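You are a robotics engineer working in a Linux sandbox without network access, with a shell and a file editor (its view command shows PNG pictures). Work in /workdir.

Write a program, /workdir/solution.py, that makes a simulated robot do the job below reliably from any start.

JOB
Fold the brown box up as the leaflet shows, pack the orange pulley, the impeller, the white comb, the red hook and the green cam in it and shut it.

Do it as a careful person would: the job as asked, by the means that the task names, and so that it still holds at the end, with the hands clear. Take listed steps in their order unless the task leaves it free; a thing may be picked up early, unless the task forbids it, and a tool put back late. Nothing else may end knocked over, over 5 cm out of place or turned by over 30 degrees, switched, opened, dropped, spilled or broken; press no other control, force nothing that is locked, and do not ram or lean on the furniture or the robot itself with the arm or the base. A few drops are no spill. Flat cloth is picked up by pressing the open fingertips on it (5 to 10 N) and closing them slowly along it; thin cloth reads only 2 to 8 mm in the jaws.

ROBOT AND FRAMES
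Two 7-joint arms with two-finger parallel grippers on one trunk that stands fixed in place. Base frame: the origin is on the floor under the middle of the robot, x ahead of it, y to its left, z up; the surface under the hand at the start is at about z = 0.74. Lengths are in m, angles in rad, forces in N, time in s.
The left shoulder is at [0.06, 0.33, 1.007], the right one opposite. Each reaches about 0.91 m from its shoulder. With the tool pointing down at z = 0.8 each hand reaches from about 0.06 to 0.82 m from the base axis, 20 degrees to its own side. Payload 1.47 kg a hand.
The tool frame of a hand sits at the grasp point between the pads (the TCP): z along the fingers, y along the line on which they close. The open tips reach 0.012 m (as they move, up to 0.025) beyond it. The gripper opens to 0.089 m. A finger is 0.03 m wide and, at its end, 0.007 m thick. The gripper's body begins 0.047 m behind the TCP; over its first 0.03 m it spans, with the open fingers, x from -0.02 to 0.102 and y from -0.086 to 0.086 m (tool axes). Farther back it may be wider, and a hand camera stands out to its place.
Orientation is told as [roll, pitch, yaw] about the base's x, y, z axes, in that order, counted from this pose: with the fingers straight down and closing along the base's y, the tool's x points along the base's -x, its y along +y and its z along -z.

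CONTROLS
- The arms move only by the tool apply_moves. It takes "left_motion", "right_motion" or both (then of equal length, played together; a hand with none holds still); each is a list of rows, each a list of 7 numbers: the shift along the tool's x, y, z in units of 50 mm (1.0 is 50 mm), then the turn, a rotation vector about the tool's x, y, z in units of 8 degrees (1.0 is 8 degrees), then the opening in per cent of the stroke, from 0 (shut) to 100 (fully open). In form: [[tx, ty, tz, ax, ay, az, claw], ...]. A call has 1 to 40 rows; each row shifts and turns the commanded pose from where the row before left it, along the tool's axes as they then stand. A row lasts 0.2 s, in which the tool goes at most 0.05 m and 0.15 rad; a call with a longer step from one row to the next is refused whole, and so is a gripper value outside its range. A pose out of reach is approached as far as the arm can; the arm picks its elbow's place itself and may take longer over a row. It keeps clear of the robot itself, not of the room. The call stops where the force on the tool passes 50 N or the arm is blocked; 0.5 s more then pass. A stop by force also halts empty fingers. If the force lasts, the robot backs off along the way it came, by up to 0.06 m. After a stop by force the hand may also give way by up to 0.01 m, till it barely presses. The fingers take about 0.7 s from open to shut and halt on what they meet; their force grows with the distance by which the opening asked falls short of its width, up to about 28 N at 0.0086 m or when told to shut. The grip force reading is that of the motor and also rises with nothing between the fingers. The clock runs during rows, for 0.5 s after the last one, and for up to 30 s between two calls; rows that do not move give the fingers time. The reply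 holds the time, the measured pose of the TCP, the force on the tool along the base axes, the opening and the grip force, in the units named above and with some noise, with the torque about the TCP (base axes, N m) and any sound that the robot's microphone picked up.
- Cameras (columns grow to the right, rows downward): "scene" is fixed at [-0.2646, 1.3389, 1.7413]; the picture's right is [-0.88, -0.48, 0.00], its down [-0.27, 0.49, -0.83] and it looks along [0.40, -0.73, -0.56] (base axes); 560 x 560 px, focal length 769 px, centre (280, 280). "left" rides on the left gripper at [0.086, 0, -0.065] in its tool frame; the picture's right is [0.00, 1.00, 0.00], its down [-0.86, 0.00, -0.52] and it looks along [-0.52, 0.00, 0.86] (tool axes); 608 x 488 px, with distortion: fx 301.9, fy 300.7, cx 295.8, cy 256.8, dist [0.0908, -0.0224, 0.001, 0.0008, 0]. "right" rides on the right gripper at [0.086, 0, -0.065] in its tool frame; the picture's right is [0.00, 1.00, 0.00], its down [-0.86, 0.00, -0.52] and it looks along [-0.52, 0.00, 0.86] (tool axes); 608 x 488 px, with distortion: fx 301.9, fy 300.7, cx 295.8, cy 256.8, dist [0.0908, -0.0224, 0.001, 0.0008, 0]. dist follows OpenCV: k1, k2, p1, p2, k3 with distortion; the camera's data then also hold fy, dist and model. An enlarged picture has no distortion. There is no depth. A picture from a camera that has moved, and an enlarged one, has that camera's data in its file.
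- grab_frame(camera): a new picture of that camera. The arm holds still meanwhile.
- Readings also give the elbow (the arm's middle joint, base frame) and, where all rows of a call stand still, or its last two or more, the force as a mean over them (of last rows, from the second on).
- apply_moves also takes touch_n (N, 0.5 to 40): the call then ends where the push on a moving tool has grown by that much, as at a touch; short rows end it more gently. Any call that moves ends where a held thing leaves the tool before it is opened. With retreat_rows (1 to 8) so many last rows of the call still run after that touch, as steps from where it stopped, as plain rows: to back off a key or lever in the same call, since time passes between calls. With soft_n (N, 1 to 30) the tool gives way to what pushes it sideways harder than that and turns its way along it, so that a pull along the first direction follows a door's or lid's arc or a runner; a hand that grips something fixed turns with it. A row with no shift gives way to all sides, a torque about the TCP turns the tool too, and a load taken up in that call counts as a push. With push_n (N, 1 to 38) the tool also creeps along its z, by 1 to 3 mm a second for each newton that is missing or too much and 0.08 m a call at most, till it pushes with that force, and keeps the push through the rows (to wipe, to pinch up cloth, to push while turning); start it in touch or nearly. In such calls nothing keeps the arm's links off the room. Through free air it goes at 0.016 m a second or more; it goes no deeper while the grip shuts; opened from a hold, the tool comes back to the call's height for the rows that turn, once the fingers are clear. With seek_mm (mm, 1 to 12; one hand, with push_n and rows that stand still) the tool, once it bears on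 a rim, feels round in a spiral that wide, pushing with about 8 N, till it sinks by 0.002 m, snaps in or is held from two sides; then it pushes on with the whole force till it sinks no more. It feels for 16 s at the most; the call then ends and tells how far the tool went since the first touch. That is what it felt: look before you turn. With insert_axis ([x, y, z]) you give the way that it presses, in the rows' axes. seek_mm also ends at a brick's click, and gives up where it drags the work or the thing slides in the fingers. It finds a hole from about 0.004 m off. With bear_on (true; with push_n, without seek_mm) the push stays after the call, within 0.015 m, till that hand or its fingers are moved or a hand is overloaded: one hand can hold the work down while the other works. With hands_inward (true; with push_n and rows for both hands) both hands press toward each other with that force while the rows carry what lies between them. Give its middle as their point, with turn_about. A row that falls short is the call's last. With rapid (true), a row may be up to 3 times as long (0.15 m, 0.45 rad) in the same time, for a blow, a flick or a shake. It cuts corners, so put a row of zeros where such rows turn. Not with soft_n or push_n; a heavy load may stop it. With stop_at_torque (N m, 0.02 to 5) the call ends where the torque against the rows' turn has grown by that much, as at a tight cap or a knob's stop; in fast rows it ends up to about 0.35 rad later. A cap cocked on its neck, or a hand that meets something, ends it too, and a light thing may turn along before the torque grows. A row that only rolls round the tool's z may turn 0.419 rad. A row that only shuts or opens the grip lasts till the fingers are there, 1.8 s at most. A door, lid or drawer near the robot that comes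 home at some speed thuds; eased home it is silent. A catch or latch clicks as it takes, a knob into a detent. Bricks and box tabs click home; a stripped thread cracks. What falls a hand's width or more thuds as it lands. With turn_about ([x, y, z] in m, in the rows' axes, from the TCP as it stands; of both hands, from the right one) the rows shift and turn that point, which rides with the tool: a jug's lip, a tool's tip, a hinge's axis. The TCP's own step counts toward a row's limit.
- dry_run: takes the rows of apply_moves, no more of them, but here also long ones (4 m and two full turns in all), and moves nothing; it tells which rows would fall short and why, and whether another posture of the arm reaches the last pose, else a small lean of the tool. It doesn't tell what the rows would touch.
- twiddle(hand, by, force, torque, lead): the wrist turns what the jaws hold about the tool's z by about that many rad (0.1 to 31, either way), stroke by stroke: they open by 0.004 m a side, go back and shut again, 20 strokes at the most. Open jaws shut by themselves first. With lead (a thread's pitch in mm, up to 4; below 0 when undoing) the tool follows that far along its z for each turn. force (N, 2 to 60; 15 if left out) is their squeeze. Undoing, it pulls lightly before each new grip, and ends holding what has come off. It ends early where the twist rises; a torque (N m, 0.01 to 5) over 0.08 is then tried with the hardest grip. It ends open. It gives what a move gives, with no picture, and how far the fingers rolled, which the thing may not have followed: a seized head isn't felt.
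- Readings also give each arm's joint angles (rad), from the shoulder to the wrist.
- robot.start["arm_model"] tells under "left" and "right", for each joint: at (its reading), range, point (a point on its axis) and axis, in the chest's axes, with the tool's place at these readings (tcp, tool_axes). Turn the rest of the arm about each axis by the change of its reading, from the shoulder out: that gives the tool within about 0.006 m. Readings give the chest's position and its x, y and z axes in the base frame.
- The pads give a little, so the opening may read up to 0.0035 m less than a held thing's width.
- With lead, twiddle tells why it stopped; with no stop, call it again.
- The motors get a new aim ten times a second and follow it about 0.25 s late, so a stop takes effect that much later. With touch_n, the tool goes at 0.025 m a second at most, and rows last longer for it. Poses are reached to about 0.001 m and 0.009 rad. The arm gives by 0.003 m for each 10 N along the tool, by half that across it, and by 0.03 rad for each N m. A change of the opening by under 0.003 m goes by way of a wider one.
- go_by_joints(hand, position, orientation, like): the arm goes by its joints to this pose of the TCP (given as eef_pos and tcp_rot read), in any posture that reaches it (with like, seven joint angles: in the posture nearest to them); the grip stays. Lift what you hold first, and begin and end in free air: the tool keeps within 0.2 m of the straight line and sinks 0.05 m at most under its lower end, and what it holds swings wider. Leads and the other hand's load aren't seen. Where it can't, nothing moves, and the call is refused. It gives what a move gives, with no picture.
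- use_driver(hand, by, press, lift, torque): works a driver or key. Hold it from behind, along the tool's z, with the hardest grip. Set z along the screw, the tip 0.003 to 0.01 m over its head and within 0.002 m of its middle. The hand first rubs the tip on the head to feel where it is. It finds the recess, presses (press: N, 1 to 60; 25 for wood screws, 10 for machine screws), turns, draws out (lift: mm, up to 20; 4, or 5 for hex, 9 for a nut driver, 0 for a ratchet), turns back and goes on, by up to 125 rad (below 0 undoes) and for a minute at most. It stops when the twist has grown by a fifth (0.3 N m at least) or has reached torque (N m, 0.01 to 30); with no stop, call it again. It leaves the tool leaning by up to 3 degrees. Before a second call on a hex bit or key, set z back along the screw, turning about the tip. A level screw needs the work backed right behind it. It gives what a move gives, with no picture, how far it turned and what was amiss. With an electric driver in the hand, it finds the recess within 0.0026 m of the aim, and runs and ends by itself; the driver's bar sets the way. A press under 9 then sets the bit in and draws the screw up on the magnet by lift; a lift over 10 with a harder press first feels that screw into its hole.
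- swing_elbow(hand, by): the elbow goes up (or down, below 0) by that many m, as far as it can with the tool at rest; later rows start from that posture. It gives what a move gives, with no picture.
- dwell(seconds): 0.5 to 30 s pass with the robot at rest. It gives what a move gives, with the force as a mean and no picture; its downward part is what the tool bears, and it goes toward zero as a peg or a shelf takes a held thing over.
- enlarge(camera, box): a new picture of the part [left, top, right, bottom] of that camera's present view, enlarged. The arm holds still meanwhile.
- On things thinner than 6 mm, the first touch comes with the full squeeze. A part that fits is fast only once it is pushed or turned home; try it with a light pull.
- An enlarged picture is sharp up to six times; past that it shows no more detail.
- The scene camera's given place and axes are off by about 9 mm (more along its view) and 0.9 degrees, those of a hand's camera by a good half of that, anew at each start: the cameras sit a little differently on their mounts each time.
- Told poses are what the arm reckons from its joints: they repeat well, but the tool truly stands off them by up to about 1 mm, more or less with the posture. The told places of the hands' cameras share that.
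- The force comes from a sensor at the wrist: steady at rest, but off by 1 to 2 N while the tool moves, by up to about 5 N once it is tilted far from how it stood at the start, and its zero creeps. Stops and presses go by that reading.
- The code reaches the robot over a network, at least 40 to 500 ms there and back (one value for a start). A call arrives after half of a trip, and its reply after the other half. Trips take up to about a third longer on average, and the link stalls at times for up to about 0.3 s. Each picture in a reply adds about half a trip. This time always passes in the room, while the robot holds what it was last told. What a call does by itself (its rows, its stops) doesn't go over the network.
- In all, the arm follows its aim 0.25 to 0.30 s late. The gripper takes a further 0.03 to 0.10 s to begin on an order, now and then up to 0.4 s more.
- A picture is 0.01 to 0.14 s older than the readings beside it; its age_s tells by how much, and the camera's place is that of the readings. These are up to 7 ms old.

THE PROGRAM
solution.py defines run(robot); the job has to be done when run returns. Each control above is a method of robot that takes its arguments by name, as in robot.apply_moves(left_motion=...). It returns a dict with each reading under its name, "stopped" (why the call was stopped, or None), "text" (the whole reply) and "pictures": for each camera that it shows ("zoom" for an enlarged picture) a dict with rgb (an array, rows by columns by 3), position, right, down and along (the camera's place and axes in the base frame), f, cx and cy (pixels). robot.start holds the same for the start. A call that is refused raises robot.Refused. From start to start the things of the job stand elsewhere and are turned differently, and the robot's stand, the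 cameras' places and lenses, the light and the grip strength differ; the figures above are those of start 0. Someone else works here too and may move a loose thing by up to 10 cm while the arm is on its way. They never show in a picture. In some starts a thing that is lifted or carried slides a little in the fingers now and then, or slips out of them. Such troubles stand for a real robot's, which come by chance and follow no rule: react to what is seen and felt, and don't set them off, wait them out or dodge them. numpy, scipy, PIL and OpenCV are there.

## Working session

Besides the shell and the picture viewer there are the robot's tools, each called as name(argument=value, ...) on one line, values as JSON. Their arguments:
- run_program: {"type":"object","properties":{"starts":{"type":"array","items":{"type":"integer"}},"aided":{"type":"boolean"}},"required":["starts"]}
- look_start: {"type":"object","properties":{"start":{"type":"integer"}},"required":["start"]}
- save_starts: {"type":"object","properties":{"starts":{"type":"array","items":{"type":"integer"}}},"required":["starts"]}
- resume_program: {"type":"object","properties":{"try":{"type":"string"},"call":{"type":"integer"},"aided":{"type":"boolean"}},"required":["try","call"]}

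Start 0 reads:
t: 0.0
left_eef_pos: [0.4492, 0.1109, 0.9886]
left_tcp_rot: [0.0, 0.0, 0.002]
left_wrist_force: [0.0, 0.0, 0.0]
left_moment: [0.0, 0.0, 0.0]
left_width: 0.0889
left_grasp_force: 0.0
left_joint angles: [0.471, -0.089, 0.04, 2.077, 0.003, 1.154, -2.63]
left_elbow: [0.082, 0.316, 1.304]
right_eef_pos: [0.5285, -0.229, 0.9791]
right_tcp_rot: [0.0, 0.0, 0.0]
right_wrist_force: [0.0, 0.0, 0.0]
right_moment: [0.0, 0.0, 0.0]
right_width: 0.0889
right_grasp_force: 0.0
right_joint angles: [-1.208, 0.391, 1.585, 1.96, -0.419, 1.216, -2.611]
right_elbow: [0.1491, -0.4151, 1.2777]
chest position: [-0.0, 0.0, 1.007]
chest axes: [[1.0, 0.0004, 0.0], [-0.0004, 1.0, 0.0], [0.0, 0.0, 1.0]]
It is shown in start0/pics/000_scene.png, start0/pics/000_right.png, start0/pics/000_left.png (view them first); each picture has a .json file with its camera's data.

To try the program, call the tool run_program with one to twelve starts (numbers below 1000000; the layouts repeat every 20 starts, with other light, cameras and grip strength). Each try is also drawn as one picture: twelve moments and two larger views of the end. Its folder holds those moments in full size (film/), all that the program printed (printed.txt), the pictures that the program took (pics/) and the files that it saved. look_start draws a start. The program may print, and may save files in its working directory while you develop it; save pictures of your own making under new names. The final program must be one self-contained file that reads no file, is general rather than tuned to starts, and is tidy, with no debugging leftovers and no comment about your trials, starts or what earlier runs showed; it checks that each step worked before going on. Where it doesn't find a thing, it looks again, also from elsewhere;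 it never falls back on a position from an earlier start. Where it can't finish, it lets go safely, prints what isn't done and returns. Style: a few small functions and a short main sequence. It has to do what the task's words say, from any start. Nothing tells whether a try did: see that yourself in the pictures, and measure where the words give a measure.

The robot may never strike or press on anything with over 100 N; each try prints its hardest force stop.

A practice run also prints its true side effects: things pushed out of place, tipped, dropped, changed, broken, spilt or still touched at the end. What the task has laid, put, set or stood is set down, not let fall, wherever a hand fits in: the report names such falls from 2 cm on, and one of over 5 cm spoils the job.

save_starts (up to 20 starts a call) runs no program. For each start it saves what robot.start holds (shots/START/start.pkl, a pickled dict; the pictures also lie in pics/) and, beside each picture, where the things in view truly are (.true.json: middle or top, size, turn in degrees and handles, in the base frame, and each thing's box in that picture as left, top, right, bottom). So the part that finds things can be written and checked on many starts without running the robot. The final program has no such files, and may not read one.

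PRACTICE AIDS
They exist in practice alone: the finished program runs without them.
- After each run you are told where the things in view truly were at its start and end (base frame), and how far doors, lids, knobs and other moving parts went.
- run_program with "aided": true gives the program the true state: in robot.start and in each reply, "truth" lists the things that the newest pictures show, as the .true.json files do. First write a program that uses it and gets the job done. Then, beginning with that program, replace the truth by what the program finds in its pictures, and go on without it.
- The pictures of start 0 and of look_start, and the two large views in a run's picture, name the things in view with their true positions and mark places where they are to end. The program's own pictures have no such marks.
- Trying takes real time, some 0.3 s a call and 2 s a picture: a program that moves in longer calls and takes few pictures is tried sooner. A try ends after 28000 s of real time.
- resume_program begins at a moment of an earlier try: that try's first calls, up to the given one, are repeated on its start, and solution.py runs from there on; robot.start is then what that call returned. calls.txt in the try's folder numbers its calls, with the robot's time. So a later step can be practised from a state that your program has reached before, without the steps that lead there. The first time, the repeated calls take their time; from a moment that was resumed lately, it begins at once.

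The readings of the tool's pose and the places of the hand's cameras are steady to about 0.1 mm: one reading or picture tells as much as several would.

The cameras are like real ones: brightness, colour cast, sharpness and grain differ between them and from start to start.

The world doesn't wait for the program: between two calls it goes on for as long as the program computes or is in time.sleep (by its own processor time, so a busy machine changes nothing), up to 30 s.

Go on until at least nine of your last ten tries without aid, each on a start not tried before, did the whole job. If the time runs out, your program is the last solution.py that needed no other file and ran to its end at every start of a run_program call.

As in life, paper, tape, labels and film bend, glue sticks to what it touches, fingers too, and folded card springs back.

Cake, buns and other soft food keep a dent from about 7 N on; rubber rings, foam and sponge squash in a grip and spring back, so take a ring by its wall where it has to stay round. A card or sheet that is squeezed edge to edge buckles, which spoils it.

```bash
cd /workdir; ls -laR . | head -100; cat start0/pics/*.json
```

```text
.:
total 16
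drwxr-xr-x  4 agent agent 4096 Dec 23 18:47 .
drwxr-xr-x 22 root  root  4096 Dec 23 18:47 ..
drwxr-xr-x  2 agent agent 4096 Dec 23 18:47 pics
drwxr-xr-x  3 agent agent 4096 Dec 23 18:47 start0

./pics:
total 8
drwxr-xr-x 2 agent agent 4096 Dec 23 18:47 .
drwxr-xr-x 4 agent agent 4096 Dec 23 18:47 ..

./start0:
total 12
drwxr-xr-x 3 agent agent 4096 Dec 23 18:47 .
drwxr-xr-x 4 agent agent 4096 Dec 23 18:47 ..
drwxr-xr-x 2 agent agent 4096 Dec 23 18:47 pics

./start0/pics:
total 1124
drwxr-xr-x 2 agent agent   4096 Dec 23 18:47 .
drwxr-xr-x 3 agent agent   4096 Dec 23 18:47 ..
-rw-r--r-- 1 agent agent    271 Jan  1  1970 000_left.json
-rw-r--r-- 1 agent agent 339236 Jan  1  1970 000_left.png
-rw-r--r-- 1 agent agent    274 Jan  1  1970 000_right.json
-rw-r--r-- 1 agent agent 353325 Jan  1  1970 000_right.png
-rw-r--r-- 1 agent agent    199 Jan  1  1970 000_scene.json
-rw-r--r-- 1 agent agent 434044 Jan  1  1970 000_scene.png
{"position": [0.3633, 0.1106, 1.0533], "right": [-0.0011, 1.0, 0.0006], "down": [0.8552, 0.0006, 0.5182], "along": [0.5182, 0.0011, -0.8552], "f": 301.9, "cx": 295.8, "cy": 256.8, "fy": 300.7, "dist": [0.0908, -0.0224, 0.001, 0.0008, 0], "model": "radial", "age_s": 0.09}{"position": [0.4419, -0.2287, 1.0433], "right": [0.0006, 1.0, 0.0002], "down": [0.8551, -0.0007, 0.5184], "along": [0.5184, -0.0001, -0.8551], "f": 301.9, "cx": 295.8, "cy": 256.8, "fy": 300.7, "dist": [0.0908, -0.0224, 0.001, 0.0008, 0], "model": "radial", "age_s": 0.102}{"position": [-0.2646, 1.3389, 1.7413], "right": [-0.8776, -0.4794, 0.0], "down": [-0.2671, 0.4891, -0.8303], "along": [0.398, -0.7287, -0.5573], "f": 769.3, "cx": 280.0, "cy": 280.0, "age_s": 0.089}
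```

View /workdir/start0/pics/000_scene.png

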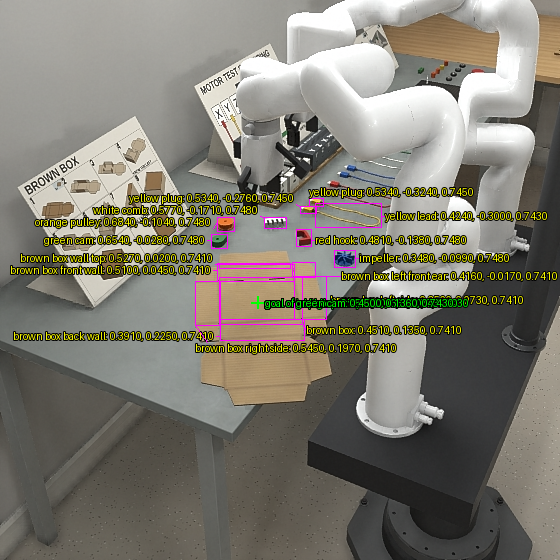

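View /workdir/start0/pics/000_right.png

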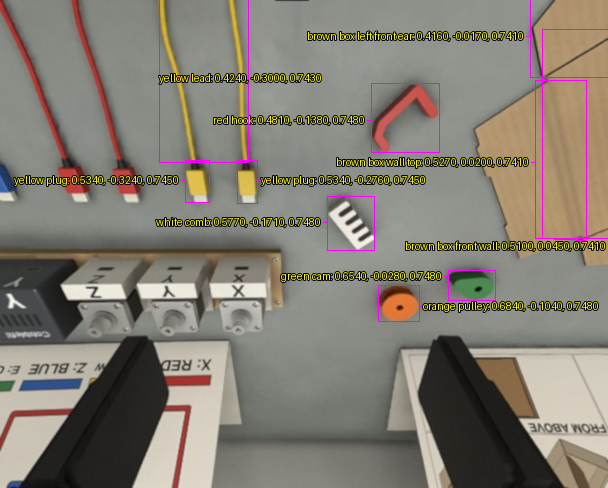

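View /workdir/start0/pics/000_left.png

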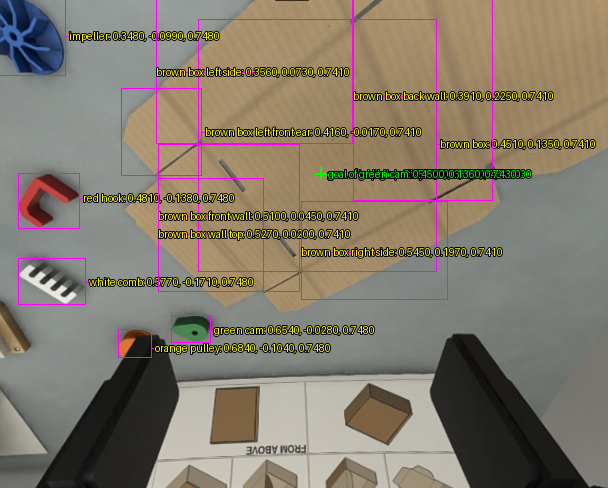

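save_starts(starts=[0,1,2,3,4,5,6,7,8,9,10,11,12,13,14,15,16,17,18,19])

```text
shots/0: start.pkl, pics/000_scene.true.json, pics/000_right.true.json, pics/000_left.true.json
shots/1: start.pkl, pics/000_scene.true.json, pics/000_right.true.json, pics/000_left.true.json
shots/2: start.pkl, pics/000_scene.true.json, pics/000_right.true.json, pics/000_left.true.json
shots/3: start.pkl, pics/000_scene.true.json, pics/000_right.true.json, pics/000_left.true.json
shots/4: start.pkl, pics/000_scene.true.json, pics/000_right.true.json, pics/000_left.true.json
shots/5: start.pkl, pics/000_scene.true.json, pics/000_right.true.json, pics/000_left.true.json
shots/6: start.pkl, pics/000_scene.true.json, pics/000_right.true.json, pics/000_left.true.json
shots/7: start.pkl, pics/000_scene.true.json, pics/000_right.true.json, pics/000_left.true.json
shots/8: start.pkl, pics/000_scene.true.json, pics/000_right.true.json, pics/000_left.true.json
shots/9: start.pkl, pics/000_scene.true.json, pics/000_right.true.json, pics/000_left.true.json
shots/10: start.pkl, pics/000_scene.true.json, pics/000_right.true.json, pics/000_left.true.json
shots/11: start.pkl, pics/000_scene.true.json, pics/000_right.true.json, pics/000_left.true.json
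shots/12: start.pkl, pics/000_scene.true.json, pics/000_right.true.json, pics/000_left.true.json
shots/13: start.pkl, pics/000_scene.true.json, pics/000_right.true.json, pics/000_left.true.json
shots/14: start.pkl, pics/000_scene.true.json, pics/000_right.true.json, pics/000_left.true.json
shots/15: start.pkl, pics/000_scene.true.json, pics/000_right.true.json, pics/000_left.true.json
shots/16: start.pkl, pics/000_scene.true.json, pics/000_right.true.json, pics/000_left.true.json
shots/17: start.pkl, pics/000_scene.true.json, pics/000_right.true.json, pics/000_left.true.json
shots/18: start.pkl, pics/000_scene.true.json, pics/000_right.true.json, pics/000_left.true.json
shots/19: start.pkl, pics/000_scene.true.json, pics/000_right.true.json, pics/000_left.true.json
```

```bash
cd /workdir; nproc; free -g; python3 -c "import cv2, scipy, numpy, PIL, sys; print(cv2.__version__, scipy.__version__, numpy.__version__, PIL.__version__, sys.version)"; pip list 2>/dev/null | head -80
```

```text
2
               total        used        free      shared  buff/cache   available
Mem:               3           0           3           0           0           3
Swap:              0           0           0
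4.12.0 1.16.1 2.3.5 12.3.0 3.13.15 (main, Aug  5 2026, 12:25:43) [GCC 15.3.0]
```

```bash
cd /workdir; ls -R shots/0; cat shots/0/pics/000_scene.true.json; echo; python3 -c "
import pickle
d=pickle.load(open('shots/0/start.pkl','rb'))
for k,v in d.items():
    if k=='pictures':
        for c,p in v.items(): print(c,{kk:(vv if kk!='rgb' else vv.shape) for kk,vv in p.items()})
    else: print(k,':',v)
"
```

```text
shots/0:
pics
start.pkl

shots/0/pics:
000_left.json
000_left.png
000_left.true.json
000_right.json
000_right.png
000_right.true.json
000_scene.json
000_scene.png
000_scene.true.json
{"time_s": 0.0, "things": [{"name": "brown box", "centre": [0.451, 0.135, 0.741], "size": [0.173, 0.163, 0.003], "yaw": 33.0, "tilt": 0, "foot_top_z": [0.74, 0.743], "box": [219, 277, 302, 324]}, {"name": "orange pulley", "centre": [0.684, -0.104, 0.748], "size": [0.042, 0.04, 0.017], "yaw": -110.0, "tilt": 0, "foot_top_z": [0.74, 0.757], "box": [217, 217, 234, 231]}, {"name": "brown box inside", "top": [0.45, 0.136, 0.743], "size": [0.146, 0.126], "yaw": 33.0}, {"name": "impeller", "centre": [0.348, -0.099, 0.748], "size": [0.048, 0.046, 0.017], "yaw": -176.0, "tilt": 0, "foot_top_z": [0.74, 0.757], "box": [334, 250, 355, 267]}, {"name": "white comb", "centre": [0.577, -0.171, 0.748], "size": [0.054, 0.022, 0.016], "yaw": 38.0, "tilt": 0, "foot_top_z": [0.74, 0.756], "box": [264, 217, 286, 228]}, {"name": "red hook", "centre": [0.481, -0.138, 0.748], "size": [0.05, 0.031, 0.017], "yaw": -45.0, "tilt": 0, "foot_top_z": [0.74, 0.757], "box": [296, 229, 311, 246]}, {"name": "green cam", "centre": [0.654, -0.028, 0.748], "size": [0.045, 0.032, 0.016], "yaw": -107.0, "tilt": 0, "foot_top_z": [0.74, 0.756], "box": [211, 234, 227, 248]}, {"name": "yellow plug", "centre": [0.534, -0.276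, 0.745], "size": [0.016, 0.011, 0.041], "yaw": -90.0, "tilt": 90, "foot_top_z": [0.74, 0.751], "box": [300, 206, 316, 213]}, {"name": "yellow plug", "centre": [0.534, -0.324, 0.745], "size": [0.016, 0.011, 0.041], "yaw": -90.0, "tilt": 90, "foot_top_z": [0.74, 0.751], "box": [309, 198, 323, 206]}, {"name": "brown box front wall", "centre": [0.51, 0.045, 0.741], "moves": "turns", "axis": [-0.84, -0.55, 0.0], "pivot": [0.496, 0.067, 0.741], "now": -0.0, "shut_open": [90.0, 0.0], "box": [217, 264, 294, 281]}, {"name": "brown box left side", "centre": [0.356, 0.073, 0.741], "moves": "turns", "axis": [-0.55, 0.84, 0.0], "pivot": [0.379, 0.087, 0.741], "now": -0.0, "shut_open": [90.0, 0.0], "box": [294, 276, 326, 319]}, {"name": "yellow lead", "centre": [0.424, -0.3, 0.743], "corners": [[0.353, -0.281, 0.742], [0.348, -0.317, 0.742], [0.515, -0.324, 0.745], [0.515, -0.276, 0.745]], "top_z": 0.746, "box": [315, 203, 381, 227]}, {"name": "brown box wall top", "centre": [0.527, 0.02, 0.741], "moves": "turns", "axis": [-0.84, -0.55, 0.0], "pivot": [0.525, 0.023, 0.741], "now": -0.0, "shut_open": [90.0, 0.0], "box": [219, 263, 290, 268]}, {"name": "brown box back wall", "centre": [0.391, 0.225, 0.741], "moves": "turns", "axis": [0.84, 0.55, 0.0], "pivot": [0.406, 0.203, 0.741], "now": -0.0, "shut_open": [90.0, 0.0], "box": [220, 319, 304, 340]}, {"name": "brown box right side", "centre": [0.545, 0.197, 0.741], "moves": "turns", "axis": [0.55, -0.84, 0.0], "pivot": [0.523, 0.183, 0.741], "now": -0.0, "shut_open": [90.0, 0.0], "box": [195, 281, 220, 325]}, {"name": "brown box left front ear", "centre": [0.416, -0.017, 0.741], "handles": [[0.437, -0.03, 0.741]], "moves": "turns", "axis": [-0.84, -0.55, 0.0], "pivot": [0.399, 0.007, 0.741], "now": -0.0, "shut_open": [90.0, 0.0], "box":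 [292, 262, 315, 277]}]}
stopped : None
text : t: 0.0
left_eef_pos: [0.4492, 0.1109, 0.9886]
left_tcp_rot: [0.0, 0.0, 0.002]
left_wrist_force: [0.0, 0.0, 0.0]
left_moment: [0.0, 0.0, 0.0]
left_width: 0.0889
left_grasp_force: 0.0
left_joint angles: [0.471, -0.089, 0.04, 2.077, 0.003, 1.154, -2.63]
left_elbow: [0.082, 0.316, 1.304]
right_eef_pos: [0.5285, -0.229, 0.9791]
right_tcp_rot: [0.0, 0.0, 0.0]
right_wrist_force: [0.0, 0.0, 0.0]
right_moment: [0.0, 0.0, 0.0]
right_width: 0.0889
right_grasp_force: 0.0
right_joint angles: [-1.208, 0.391, 1.585, 1.96, -0.419, 1.216, -2.611]
right_elbow: [0.1491, -0.4151, 1.2777]
chest position: [-0.0, 0.0, 1.007]
chest axes: [[1.0, 0.0004, 0.0], [-0.0004, 1.0, 0.0], [0.0, 0.0, 1.0]]
t : 0.0
left_eef_pos : [0.4492, 0.1109, 0.9886]
left_tcp_rot : [0.0, 0.0, 0.002]
left_wrist_force : [0.0, 0.0, 0.0]
left_moment : [0.0, 0.0, 0.0]
left_width : 0.0889
left_grasp_force : 0.0
left_joint angles : [0.471, -0.089, 0.04, 2.077, 0.003, 1.154, -2.63]
left_elbow : [0.082, 0.316, 1.304]
right_eef_pos : [0.5285, -0.229, 0.9791]
right_tcp_rot : [0.0, 0.0, 0.0]
right_wrist_force : [0.0, 0.0, 0.0]
right_moment : [0.0, 0.0, 0.0]
right_width : 0.0889
right_grasp_force : 0.0
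right_joint angles : [-1.208, 0.391, 1.585, 1.96, -0.419, 1.216, -2.611]
right_elbow : [0.1491, -0.4151, 1.2777]
chest position : [-0.0, 0.0, 1.007]
chest axes : [[1.0, 0.0004, 0.0], [-0.0004, 1.0, 0.0], [0.0, 0.0, 1.0]]
scene {'position': array([-0.2646,  1.3389,  1.7413]), 'right': array([-0.8776, -0.4794,  0.    ]), 'down': array([-0.2671,  0.4891, -0.8303]), 'along': array([ 0.398 , -0.7287, -0.5573]), 'f': 769.3, 'cx': 280.0, 'cy': 280.0, 'age_s': 0.089, 'rgb': (560, 560, 3)}
right {'position': array([ 0.4419, -0.2287,  1.0433]), 'right': array([6.e-04, 1.e+00, 2.e-04]), 'down': array([ 8.551e-01, -7.000e-04,  5.184e-01]), 'along': array([ 5.184e-01, -1.000e-04, -8.551e-01]), 'f': 301.9, 'cx': 295.8, 'cy': 256.8, 'fy': 300.7, 'dist': array([ 0.0908, -0.0224,  0.001 ,  0.0008,  0.    ]), 'model': 'radial', 'age_s': 0.102, 'rgb': (488, 608, 3)}
left {'position': array([0.3633, 0.1106, 1.0533]), 'right': array([-1.1e-03,  1.0e+00,  6.0e-04]), 'down': array([8.552e-01, 6.000e-04, 5.182e-01]), 'along': array([ 0.5182,  0.0011, -0.8552]), 'f': 301.9, 'cx': 295.8, 'cy': 256.8, 'fy': 300.7, 'dist': array([ 0.0908, -0.0224,  0.001 ,  0.0008,  0.    ]), 'model': 'radial', 'age_s': 0.09, 'rgb': (488, 608, 3)}
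arm_model : {'left': {'at': [0.47159, -0.08919, 0.04032, 2.07747, 0.00367, 1.15314, -2.62986], 'range': [[-3.05433, 3.05433], [-2.02458, 2.05949], [-3.05433, 3.05433], [-0.05236, 3.15905], [-3.05433, 3.05433], [-1.65806, 3.10669], [-3.05433, 3.05433]], 'point': [[0.06, 0.33, 0.0], [0.06, 0.33, 0.0], [0.0368, 0.3418, 0.2918], [0.0824, 0.3162, 0.2965], [0.3828, 0.1477, 0.2284], [0.3828, 0.1477, 0.2284], [0.4492, 0.1107, 0.1314]], 'axis': [[0.0, 0.0, -1.0], [0.4543, 0.8909, 0.0], [0.0793, -0.0404, -0.996], [0.4897, 0.8719, 0.0036], [-0.7977, 0.4463, 0.4056], [0.4884, 0.8726, 0.0003], [-0.0001, -0.0002, 1.0]], 'slides': [False, False, False, False, False, False, False], 'tcp': [0.4492, 0.1107, -0.0184], 'tool_axes': [[-1.0, -0.0015, -0.0001], [-0.0015, 1.0, 0.0002], [0.0001, 0.0002, -1.0]]}, 'right': {'at': [-1.20759, 0.3913, 1.58389, 1.96018, -0.41905, 1.21684, -2.61119], 'range': [[-3.05433, 3.05433], [-2.02458, 2.05949], [-3.05433, 3.05433], [-0.05236, 3.15905], [-3.05433, 3.05433], [-1.65806, 3.10669], [-3.05433, 3.05433]], 'point': [[0.06, -0.33, 0.0], [0.06, -0.33, 0.0], [0.0997, -0.4345, 0.2708], [0.1485, -0.4152, 0.2711], [0.4628, -0.2675, 0.219], [0.4628, -0.2675, 0.219], [0.5284, -0.2291, 0.122]], 'axis': [[0.0, 0.0, 1.0], [0.9348, 0.3552, 0.0], [0.1355, -0.3566, 0.9244], [-0.3407, 0.8593, 0.3814], [0.8093, 0.4745, -0.3462], [-0.5059, 0.8626, -0.0003], [0.0004, -0.0001, -1.0]], 'slides': [False, False, False, False, False, False, False], 'tcp': [0.5285, -0.2291, -0.0278], 'tool_axes': [[-1.0, 0.0001, -0.0004], [0.0001, 1.0, -0.0001], [0.0004, -0.0001, -1.0]]}}
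```

```bash
cd /workdir; python3 -c "
from PIL import Image
for g in range(2):
    W=Image.new('RGB',(5*400,2*400))
    for i in range(10):
        im=Image.open(f'shots/{g*10+i}/pics/000_scene.png').resize((400,400),Image.LANCZOS)
        W.paste(im,((i%5)*400,(i//5)*400))
    W.save(f'pics/ov{g}.png')
"
```

```text
(no output)
```

View /workdir/pics/ov0.png

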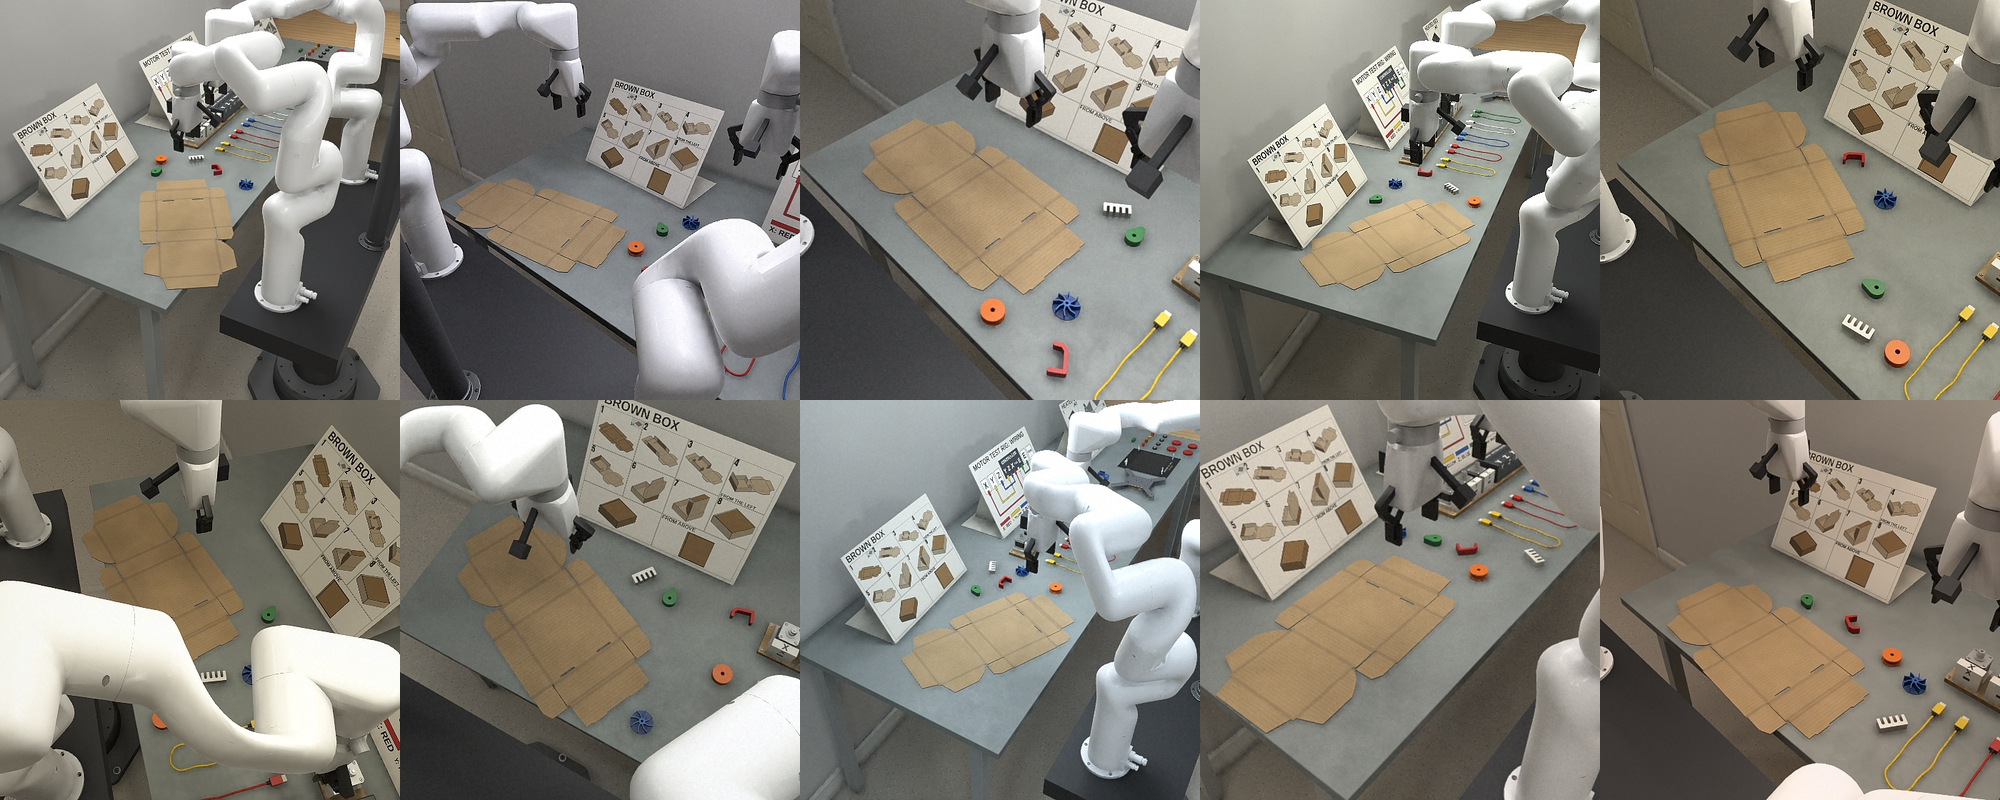

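View /workdir/pics/ov1.png

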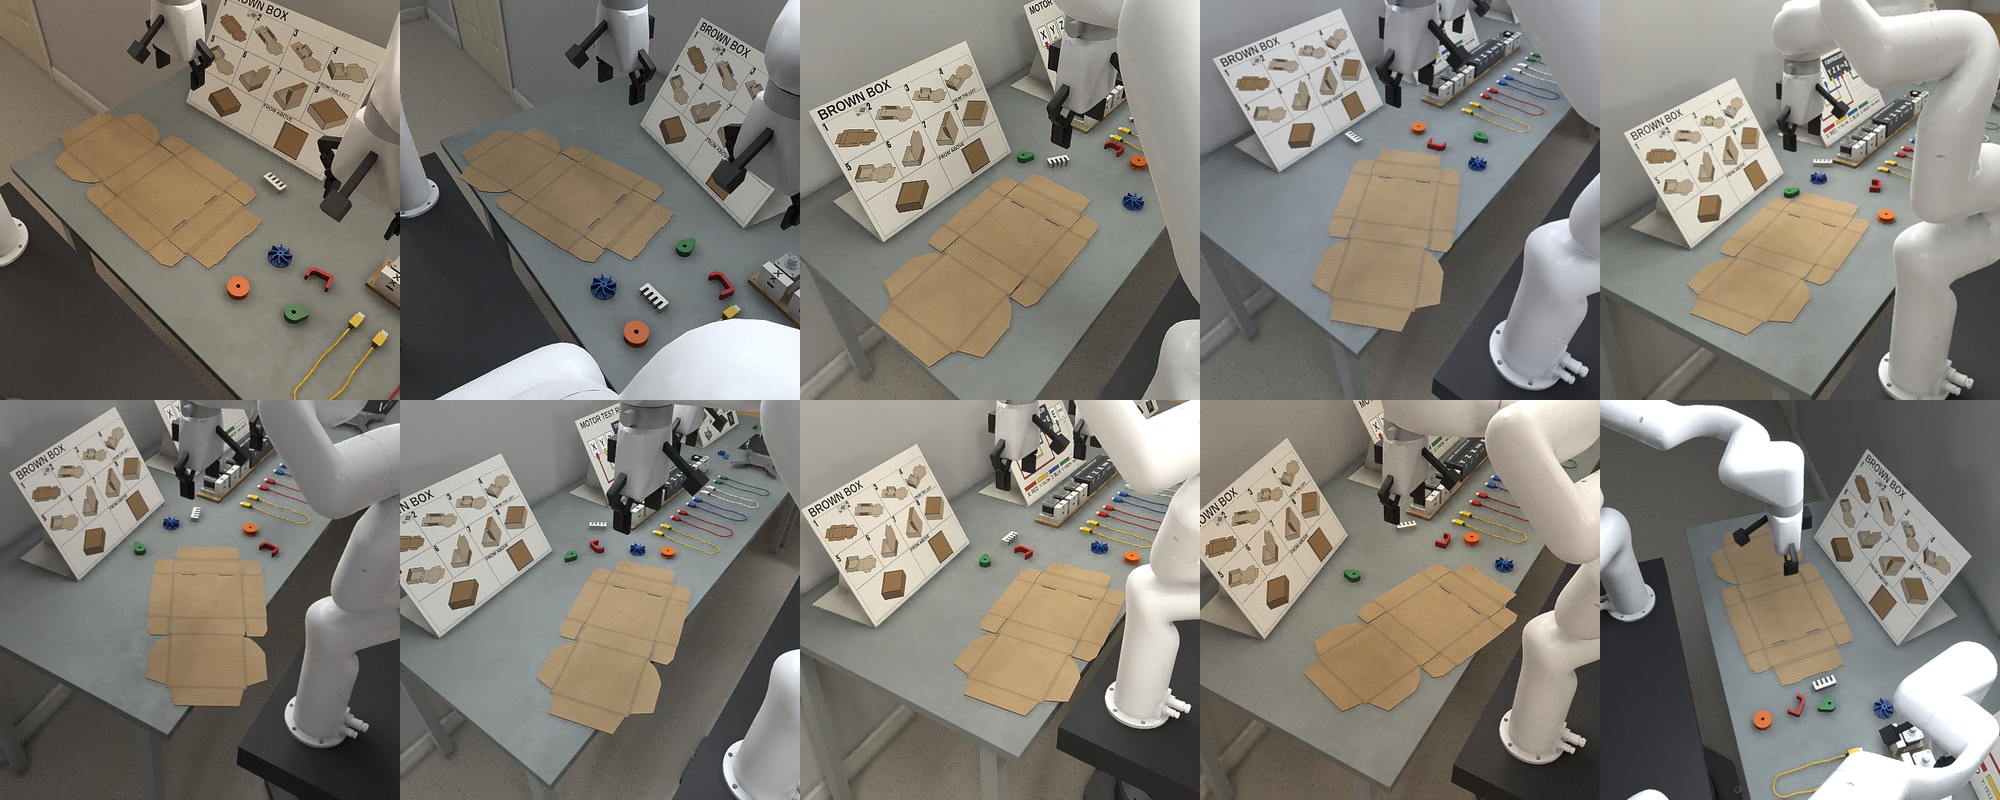

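```bash
cd /workdir; python3 -c "
import json,pickle
for s in range(20):
    T={}
    for c in ['scene','left','right']:
        for t in json.load(open(f'shots/{s}/pics/000_{c}.true.json'))['things']: T[t['name']]=t
    d=pickle.load(open(f'shots/{s}/start.pkl','rb'))
    b=T['brown box']; i=T['brown box inside']
    print(s,b['centre'],b['size'],b['yaw'],'in',i['size'],'L',d['left_eef_pos'],'R',d['right_eef_pos'],d['chest position'], d['scene']['position'])
    for n in ['orange pulley','impeller','white comb','red hook','green cam']:
        if n in T: print('     ',n,T[n]['centre'],T[n]['size'],T[n]['yaw'])
        else: print('     ',n,'--')
    print('    ',[n for n in T if 'brown' not in n and n not in ['orange pulley','impeller','white comb','red hook','green cam']])
"
```

```text
Traceback (most recent call last):
  File "<string>", line 9, in <module>
    print(s,b['centre'],b['size'],b['yaw'],'in',i['size'],'L',d['left_eef_pos'],'R',d['right_eef_pos'],d['chest position'], d['scene']['position'])
                                                                                                                            ~^^^^^^^^^
KeyError: 'scene'
```

```bash
cd /workdir; python3 -c "
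import json,pickle
for s in range(20):
    T={}
    for c in ['scene','left','right']:
        for t in json.load(open(f'shots/{s}/pics/000_{c}.true.json'))['things']: T[t['name']]=t
    d=pickle.load(open(f'shots/{s}/start.pkl','rb'))
    b=T['brown box']; i=T['brown box inside']
    print(s,b['centre'],b['size'],b['yaw'],'in',i['size'],'L',d['left_eef_pos'],'R',d['right_eef_pos'],d['chest position'], d['pictures']['scene']['position'], d['pictures']['scene']['f'])
    for n in ['orange pulley','impeller','white comb','red hook','green cam']:
        if n in T: print('     ',n,T[n]['centre'],T[n]['size'],T[n]['yaw'])
        else: print('     ',n,'--')
    print('    ',[n for n in T if 'brown' not in n and n not in ['orange pulley','impeller','white comb','red hook','green cam']])
"
```

```text
0 [0.451, 0.135, 0.741] [0.173, 0.163, 0.003] 33.0 in [0.146, 0.126] L [0.4492, 0.1109, 0.9886] R [0.5285, -0.229, 0.9791] [-0.0, 0.0, 1.007] [-0.2646  1.3389  1.7413] 769.3
      orange pulley [0.684, -0.104, 0.748] [0.042, 0.04, 0.017] -110.0
      impeller [0.348, -0.099, 0.748] [0.048, 0.046, 0.017] -176.0
      white comb [0.577, -0.171, 0.748] [0.054, 0.022, 0.016] 38.0
      red hook [0.481, -0.138, 0.748] [0.05, 0.031, 0.017] -45.0
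      green cam [0.654, -0.028, 0.748] [0.045, 0.032, 0.016] -107.0
     ['yellow plug', 'yellow lead']
1 [0.345, 0.199, 0.741] [0.173, 0.163, 0.003] 8.0 in [0.146, 0.126] L [0.5722, 0.3303, 0.9822] R [0.6013, -0.2347, 0.9746] [-0.0, 0.0001, 1.0071] [-0.1686 -0.4101  1.4021] 510.4
      orange pulley [0.404, -0.043, 0.748] [0.042, 0.04, 0.017] -136.0
      impeller [0.588, -0.104, 0.748] [0.048, 0.046, 0.017] -6.0
      white comb --
      red hook [0.35, -0.123, 0.748] [0.05, 0.031, 0.017] 75.0
      green cam [0.511, -0.055, 0.748] [0.045, 0.032, 0.016] 49.0
     ['box leaflet', 'wiring chart', 'red lead']
2 [0.393, 0.109, 0.741] [0.173, 0.163, 0.003] -2.0 in [0.146, 0.126] L [0.4534, 0.0933, 0.9753] R [0.4027, -0.2281, 1.0508] [0.0001, 0.0002, 1.007] [-0.0113 -0.373   1.4582] 659.8
      orange pulley [0.243, -0.071, 0.748] [0.042, 0.04, 0.017] 82.0
      impeller [0.341, -0.149, 0.748] [0.048, 0.046, 0.017] -36.0
      white comb [0.573, -0.081, 0.748] [0.054, 0.022, 0.016] 126.0
      red hook [0.26, -0.201, 0.748] [0.05, 0.031, 0.017] 37.0
      green cam [0.546, -0.144, 0.748] [0.045, 0.032, 0.016] -4.0
     []
3 [0.453, 0.187, 0.741] [0.173, 0.163, 0.003] -35.0 in [0.146, 0.126] L [0.3972, 0.2371, 1.0608] R [0.4397, -0.1427, 1.0298] [0.0001, -0.0001, 1.0071] [-0.0094  1.4418  1.7532] 769.3
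      orange pulley [0.31, -0.036, 0.748] [0.042, 0.04, 0.017] 169.0
      impeller [0.592, -0.048, 0.748] [0.048, 0.046, 0.017] -154.0
      white comb [0.404, -0.088, 0.748] [0.054, 0.022, 0.016] -32.0
      red hook [0.522, -0.156, 0.748] [0.05, 0.031, 0.017] -174.0
      green cam [0.616, 0.067, 0.748] [0.045, 0.032, 0.016] 45.0
     ['yellow plug', 'yellow lead']
4 [0.388, 0.153, 0.741] [0.173, 0.163, 0.003] -24.0 in [0.146, 0.126] L [0.4284, 0.1752, 1.0364] R [0.4265, -0.18, 1.0633] [0.0, -0.0001, 1.007] [-0.0525 -0.3708  1.5202] 673.3
      orange pulley [0.287, -0.236, 0.748] [0.042, 0.04, 0.017] 78.0
      impeller [0.541, -0.004, 0.748] [0.048, 0.046, 0.017] -26.0
      white comb [0.275, -0.16, 0.748] [0.054, 0.022, 0.016] -78.0
      red hook [0.582, 0.122, 0.748] [0.05, 0.031, 0.017] 131.0
      green cam [0.356, -0.126, 0.748] [0.045, 0.032, 0.016] 105.0
     ['yellow plug']
5 [0.384, 0.047, 0.741] [0.173, 0.163, 0.003] 15.0 in [0.146, 0.126] L [0.4592, 0.0578, 0.9952] R [0.5009, -0.4326, 0.9958] [0.0001, -0.0001, 1.0069] [ 0.2932 -0.5429  1.6722] 617.3
      orange pulley [0.296, -0.266, 0.748] [0.042, 0.04, 0.017] 58.0
      impeller [0.511, -0.22, 0.748] [0.048, 0.046, 0.017] -35.0
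      white comb [0.424, -0.206, 0.748] [0.054, 0.022, 0.016] -9.0
      red hook [0.627, -0.237, 0.748] [0.05, 0.031, 0.017] 1.0
      green cam [0.597, -0.088, 0.748] [0.045, 0.032, 0.016] 41.0
     ['red plug', 'yellow plug', 'red lead']
6 [0.407, 0.04, 0.741] [0.173, 0.163, 0.003] -26.0 in [0.146, 0.126] L [0.4963, 0.1014, 0.9785] R [0.4502, -0.4165, 1.0814] [-0.0001, 0.0001, 1.007] [ 0.1263 -0.1905  1.7426] 680.2
      orange pulley [0.479, -0.297, 0.748] [0.042, 0.04, 0.017] 14.0
      impeller [0.311, -0.192, 0.748] [0.048, 0.046, 0.017] -62.0
      white comb [0.61, -0.05, 0.748] [0.054, 0.022, 0.016] 143.0
      red hook [0.624, -0.285, 0.748] [0.05, 0.031, 0.017] 103.0
      green cam [0.591, -0.126, 0.748] [0.045, 0.032, 0.016] 2.0
     []
7 [0.488, 0.058, 0.741] [0.173, 0.163, 0.003] -26.0 in [0.146, 0.126] L [0.3787, 0.0983, 1.0767] R [0.4765, -0.3404, 1.0041] [-0.0001, -0.0004, 1.007] [-0.0929  1.1395  1.8913] 769.3
      orange pulley [0.452, -0.194, 0.748] [0.042, 0.04, 0.017] -76.0
      impeller [0.594, -0.224, 0.748] [0.048, 0.046, 0.017] -89.0
      white comb [0.693, -0.187, 0.748] [0.054, 0.022, 0.016] 117.0
      red hook [0.614, -0.134, 0.748] [0.05, 0.031, 0.017] 87.0
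      green cam [0.673, -0.047, 0.748] [0.045, 0.032, 0.016] 143.0
     ['yellow plug', 'yellow lead', 'red plug', 'red lead']
8 [0.545, 0.174, 0.741] [0.173, 0.163, 0.003] 1.0 in [0.146, 0.126] L [0.4265, 0.1818, 1.0008] R [0.5, -0.1949, 0.9886] [-0.0, 0.0, 1.007] [-0.0079  0.7609  1.4537] 738.5
      orange pulley [0.432, -0.076, 0.748] [0.042, 0.04, 0.017] -133.0
      impeller [0.681, -0.095, 0.748] [0.048, 0.046, 0.017] -97.0
      white comb [0.361, -0.205, 0.748] [0.054, 0.022, 0.016] 150.0
      red hook [0.504, -0.142, 0.748] [0.05, 0.031, 0.017] -132.0
      green cam [0.59, -0.121, 0.748] [0.045, 0.032, 0.016] 25.0
     ['yellow plug', 'yellow lead', 'red plug']
9 [0.364, 0.045, 0.741] [0.173, 0.163, 0.003] -5.0 in [0.146, 0.126] L [0.6047, 0.2457, 0.9886] R [0.4708, -0.2771, 1.0069] [-0.0, 0.0001, 1.007] [-0.0732 -0.4567  1.4231] 612.6
      orange pulley [0.537, -0.132, 0.748] [0.042, 0.04, 0.017] 78.0
      impeller [0.509, -0.207, 0.748] [0.048, 0.046, 0.017] 32.0
      white comb [0.393, -0.231, 0.748] [0.054, 0.022, 0.016] -35.0
      red hook [0.565, -0.004, 0.748] [0.05, 0.031, 0.017] -126.0
      green cam [0.554, 0.135, 0.748] [0.045, 0.032, 0.016] -127.0
     ['box leaflet', 'yellow plug', 'yellow lead', 'red plug', 'red lead']
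10 [0.4, 0.18, 0.741] [0.173, 0.163, 0.003] 1.0 in [0.146, 0.126] L [0.4833, 0.2284, 0.9967] R [0.4098, -0.2153, 1.0359] [-0.0, -0.0001, 1.0069] [-0.0243 -0.3539  1.5285] 657.1
      orange pulley [0.331, -0.085, 0.748] [0.042, 0.04, 0.017] 23.0
      impeller [0.444, -0.093, 0.748] [0.048, 0.046, 0.017] 101.0
      white comb [0.584, 0.038, 0.748] [0.054, 0.022, 0.016] -97.0
      red hook [0.455, -0.177, 0.748] [0.05, 0.031, 0.017] 105.0
      green cam [0.368, -0.194, 0.748] [0.045, 0.032, 0.016] -44.0
     ['yellow plug']
11 [0.378, 0.123, 0.741] [0.173, 0.163, 0.003] 18.0 in [0.146, 0.126] L [0.4536, 0.0923, 1.0089] R [0.4425, -0.2544, 1.0036] [0.0001, -0.0, 1.007] [ 0.0028 -0.4905  1.4334] 614.9
      orange pulley [0.272, -0.216, 0.748] [0.042, 0.04, 0.017] 7.0
      impeller [0.281, -0.107, 0.748] [0.048, 0.046, 0.017] 86.0
      white comb [0.341, -0.178, 0.748] [0.054, 0.022, 0.016] 94.0
      red hook [0.46, -0.224, 0.748] [0.05, 0.031, 0.017] 79.0
      green cam [0.47, -0.122, 0.748] [0.045, 0.032, 0.016] 6.0
     ['yellow plug', 'yellow lead', 'red plug']
12 [0.484, 0.125, 0.741] [0.173, 0.163, 0.003] 2.0 in [0.146, 0.126] L [0.3736, 0.1174, 1.0674] R [0.4168, -0.1996, 1.0308] [0.0, 0.0001, 1.007] [0.0923 0.6424 1.4548] 608.0
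      orange pulley [0.388, -0.263, 0.748] [0.042, 0.04, 0.017] 120.0
      impeller [0.33, -0.125, 0.748] [0.048, 0.046, 0.017] 39.0
      white comb [0.549, -0.136, 0.748] [0.054, 0.022, 0.016] 57.0
      red hook [0.466, -0.276, 0.748] [0.05, 0.031, 0.017] -6.0
      green cam [0.625, -0.098, 0.748] [0.045, 0.032, 0.016] -133.0
     ['yellow plug', 'yellow lead']
13 [0.464, 0.165, 0.741] [0.173, 0.163, 0.003] 27.0 in [0.146, 0.126] L [0.4262, 0.1787, 1.0552] R [0.5981, -0.2267, 0.9849] [-0.0, 0.0001, 1.007] [0.0302 0.7236 1.4325] 562.3
      orange pulley [0.598, -0.103, 0.748] [0.042, 0.04, 0.017] 83.0
      impeller [0.382, -0.068, 0.748] [0.048, 0.046, 0.017] 102.0
      white comb [0.715, 0.048, 0.748] [0.054, 0.022, 0.016] 169.0
      red hook [0.512, -0.07, 0.748] [0.05, 0.031, 0.017] -165.0
      green cam [0.431, -0.175, 0.748] [0.045, 0.032, 0.016] 177.0
     ['yellow plug', 'red plug', 'yellow lead']
14 [0.465, 0.085, 0.741] [0.173, 0.163, 0.003] 6.0 in [0.146, 0.126] L [0.4572, 0.0704, 0.9973] R [0.3802, -0.2636, 1.0726] [-0.0002, 0.0001, 1.007] [-0.1369  0.9782  1.4946] 769.3
      orange pulley [0.319, -0.097, 0.748] [0.042, 0.04, 0.017] 173.0
      impeller [0.568, -0.18, 0.748] [0.048, 0.046, 0.017] 129.0
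      white comb [0.605, -0.264, 0.748] [0.054, 0.022, 0.016] -151.0
      red hook [0.413, -0.224, 0.748] [0.05, 0.031, 0.017] -65.0
      green cam [0.587, -0.072, 0.748] [0.045, 0.032, 0.016] -125.0
     []
15 [0.429, 0.127, 0.741] [0.173, 0.163, 0.003] 30.0 in [0.146, 0.126] L [0.4367, 0.1531, 1.0662] R [0.4374, -0.1513, 1.0378] [-0.0001, -0.0, 1.0069] [-0.071   0.9848  1.6401] 769.3
      orange pulley [0.463, -0.165, 0.748] [0.042, 0.04, 0.017] 146.0
      impeller [0.67, -0.076, 0.748] [0.048, 0.046, 0.017] -18.0
      white comb [0.633, -0.15, 0.748] [0.054, 0.022, 0.016] 113.0
      red hook [0.38, -0.111, 0.748] [0.05, 0.031, 0.017] -6.0
      green cam [0.677, 0.068, 0.748] [0.045, 0.032, 0.016] -29.0
     ['yellow lead', 'yellow plug']
16 [0.469, 0.123, 0.741] [0.173, 0.163, 0.003] 17.0 in [0.146, 0.126] L [0.4079, 0.2184, 1.0814] R [0.5721, -0.2843, 1.0059] [0.0002, 0.0001, 1.0068] [0.1167 0.7268 1.4181] 533.5
      orange pulley [0.507, -0.147, 0.748] [0.042, 0.04, 0.017] -121.0
      impeller [0.589, -0.108, 0.748] [0.048, 0.046, 0.017] -148.0
      white comb [0.763, -0.142, 0.748] [0.054, 0.022, 0.016] -146.0
      red hook [0.693, -0.047, 0.748] [0.05, 0.031, 0.017] 158.0
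      green cam [0.727, 0.042, 0.748] [0.045, 0.032, 0.016] 86.0
     ['yellow plug', 'red plug', 'yellow lead', 'red lead']
17 [0.333, 0.153, 0.741] [0.173, 0.163, 0.003] 7.0 in [0.146, 0.126] L [0.4156, 0.2032, 1.0813] R [0.4294, -0.1729, 1.0097] [0.0, 0.0002, 1.0071] [-0.1137  1.0798  1.541 ] 769.3
      orange pulley [0.263, -0.148, 0.748] [0.042, 0.04, 0.017] -100.0
      impeller [0.36, -0.155, 0.748] [0.048, 0.046, 0.017] -105.0
      white comb [0.594, -0.063, 0.748] [0.054, 0.022, 0.016] 89.0
      red hook [0.526, -0.02, 0.748] [0.05, 0.031, 0.017] -10.0
      green cam [0.589, 0.069, 0.748] [0.045, 0.032, 0.016] -61.0
     ['yellow plug', 'yellow lead', 'red plug', 'red lead']
18 [0.367, 0.132, 0.741] [0.173, 0.163, 0.003] -18.0 in [0.146, 0.126] L [0.4202, 0.1938, 1.0647] R [0.4055, -0.2231, 1.0796] [0.0, 0.0001, 1.0069] [-0.0144  0.9494  1.6377] 769.3
      orange pulley [0.418, -0.17, 0.748] [0.042, 0.04, 0.017] 100.0
      impeller [0.3, -0.114, 0.748] [0.048, 0.046, 0.017] -61.0
      white comb [0.602, -0.133, 0.748] [0.054, 0.022, 0.016] -134.0
      red hook [0.482, -0.127, 0.748] [0.05, 0.031, 0.017] -86.0
      green cam [0.616, 0.118, 0.748] [0.045, 0.032, 0.016] 5.0
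     ['yellow lead', 'yellow plug']
19 [0.44, 0.177, 0.741] [0.173, 0.163, 0.003] 5.0 in [0.146, 0.126] L [0.4357, 0.1566, 1.0066] R [0.5716, -0.3217, 0.9878] [-0.0001, -0.0001, 1.0068] [ 0.2266 -0.6078  1.9291] 769.3
      orange pulley [0.309, -0.096, 0.748] [0.042, 0.04, 0.017] -147.0
      impeller [0.587, -0.146, 0.748] [0.048, 0.046, 0.017] -70.0
      white comb [0.474, -0.047, 0.748] [0.054, 0.022, 0.016] 5.0
      red hook [0.395, -0.082, 0.748] [0.05, 0.031, 0.017] 52.0
      green cam [0.461, -0.102, 0.748] [0.045, 0.032, 0.016] -176.0
     ['red plug', 'yellow plug']
```

```bash
cd /workdir; cat shots/1/pics/000_scene.true.json | python3 -c "
import json,sys
for t in json.load(sys.stdin)['things']: print(t)"
cat > solution.py <<'E'
import numpy as np, json
from PIL import Image
def run(robot):
    print([m for m in dir(robot) if not m.startswith('_')])
    for t in robot.start.get('truth',[]): print(t)
    r=robot.enlarge(camera='scene',box=[240,0,560,320])
    print(r['text'])
    for i,b in enumerate([[270,0,370,100],[340,20,440,120],[400,40,500,140],[460,70,560,170],[250,60,350,160],[320,80,420,180],[380,110,480,210],[440,130,540,230],[270,120,370,220],[370,160,470,260]]):
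        r=robot.enlarge(camera='scene',box=b)
    print({k:(v if k!='rgb' else v.shape) for k,v in r['pictures']['zoom'].items()})
E
```

```text
{'name': 'brown box', 'centre': [0.345, 0.199, 0.741], 'size': [0.173, 0.163, 0.003], 'yaw': 8.0, 'tilt': 0, 'foot_top_z': [0.74, 0.743], 'box': [156, 281, 271, 356]}
{'name': 'orange pulley', 'centre': [0.404, -0.043, 0.748], 'size': [0.042, 0.04, 0.017], 'yaw': -136.0, 'tilt': 0, 'foot_top_z': [0.74, 0.757], 'box': [319, 337, 342, 359]}
{'name': 'brown box inside', 'top': [0.345, 0.201, 0.743], 'size': [0.146, 0.126], 'yaw': 8.0}
{'name': 'impeller', 'centre': [0.588, -0.104, 0.748], 'size': [0.048, 0.046, 0.017], 'yaw': -6.0, 'tilt': 0, 'foot_top_z': [0.74, 0.757], 'box': [395, 301, 420, 322]}
{'name': 'red hook', 'centre': [0.35, -0.123, 0.748], 'size': [0.05, 0.031, 0.017], 'yaw': 75.0, 'tilt': 0, 'foot_top_z': [0.74, 0.757], 'box': [338, 372, 348, 382]}
{'name': 'green cam', 'centre': [0.511, -0.055, 0.748], 'size': [0.045, 0.032, 0.016], 'yaw': 49.0, 'tilt': 0, 'foot_top_z': [0.74, 0.756], 'box': [359, 311, 376, 332]}
{'name': 'brown box right back ear', 'centre': [0.442, 0.322, 0.741], 'handles': [[0.434, 0.343, 0.741]], 'moves': 'turns', 'axis': [0.99, 0.14, 0.0], 'pivot': [0.447, 0.293, 0.741], 'now': 0.0, 'shut_open': [90.0, 0.0], 'box': [190, 264, 224, 281]}
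{'name': 'brown box right side', 'centre': [0.457, 0.215, 0.741], 'moves': 'turns', 'axis': [0.14, -0.99, 0.0], 'pivot': [0.431, 0.211, 0.741], 'now': -0.0, 'shut_open': [90.0, 0.0], 'box': [211, 269, 284, 304]}
{'name': 'box leaflet', 'centre': [0.746, 0.146, 0.873], 'size': [0.42, 0.193, 0.265], 'yaw': -96.0, 'tilt': 0, 'foot_top_z': [0.74, 1.005], 'box': [260, 110, 455, 294]}
{'name': 'brown box right lid wing', 'centre': [0.416, 0.426, 0.741], 'handles': [[0.431, 0.441, 0.741]], 'moves': 'turns', 'axis': [0.14, -0.99, 0.0], 'pivot': [0.397, 0.42, 0.741], 'now': 0.0, 'shut_open': [90.0, 0.0], 'box': [142, 250, 190, 274]}
{'name': 'wiring chart', 'centre': [0.749, -0.48, 0.873], 'size': [0.42, 0.193, 0.265], 'yaw': -90.0, 'tilt': 0, 'foot_top_z': [0.74, 1.005], 'box': [506, 194, 560, 344]}
{'name': 'brown box right front ear', 'centre': [0.472, 0.109, 0.741], 'handles': [[0.471, 0.086, 0.741]], 'moves': 'turns', 'axis': [-0.99, -0.14, 0.0], 'pivot': [0.469, 0.138, 0.741], 'now': -0.0, 'shut_open': [90.0, 0.0], 'box': [271, 291, 305, 313]}
{'name': 'brown box back wall', 'centre': [0.33, 0.306, 0.741], 'moves': 'turns', 'axis': [0.99, 0.14, 0.0], 'pivot': [0.334, 0.28, 0.741], 'now': -0.0, 'shut_open': [90.0, 0.0], 'box': [136, 274, 209, 326]}
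{'name': 'brown box lid', 'centre': [0.315, 0.408, 0.741], 'moves': 'turns', 'axis': [0.99, 0.14, 0.0], 'pivot': [0.326, 0.332, 0.741], 'now': 0.0, 'shut_open': [90.0, 0.0], 'box': [86, 256, 189, 316]}
{'name': 'red lead', 'centre': [0.325, -0.365, 0.743], 'corners': [[0.257, -0.343, 0.742], [0.253, -0.384, 0.742], [0.415, -0.389, 0.745], [0.415, -0.341, 0.745]], 'top_z': 0.746, 'box': [449, 483, 498, 527]}
{'name': 'brown box front wall', 'centre': [0.36, 0.092, 0.741], 'moves': 'turns', 'axis': [-0.99, -0.14, 0.0], 'pivot': [0.357, 0.118, 0.741], 'now': -0.0, 'shut_open': [90.0, 0.0], 'box': [222, 304, 295, 367]}
```

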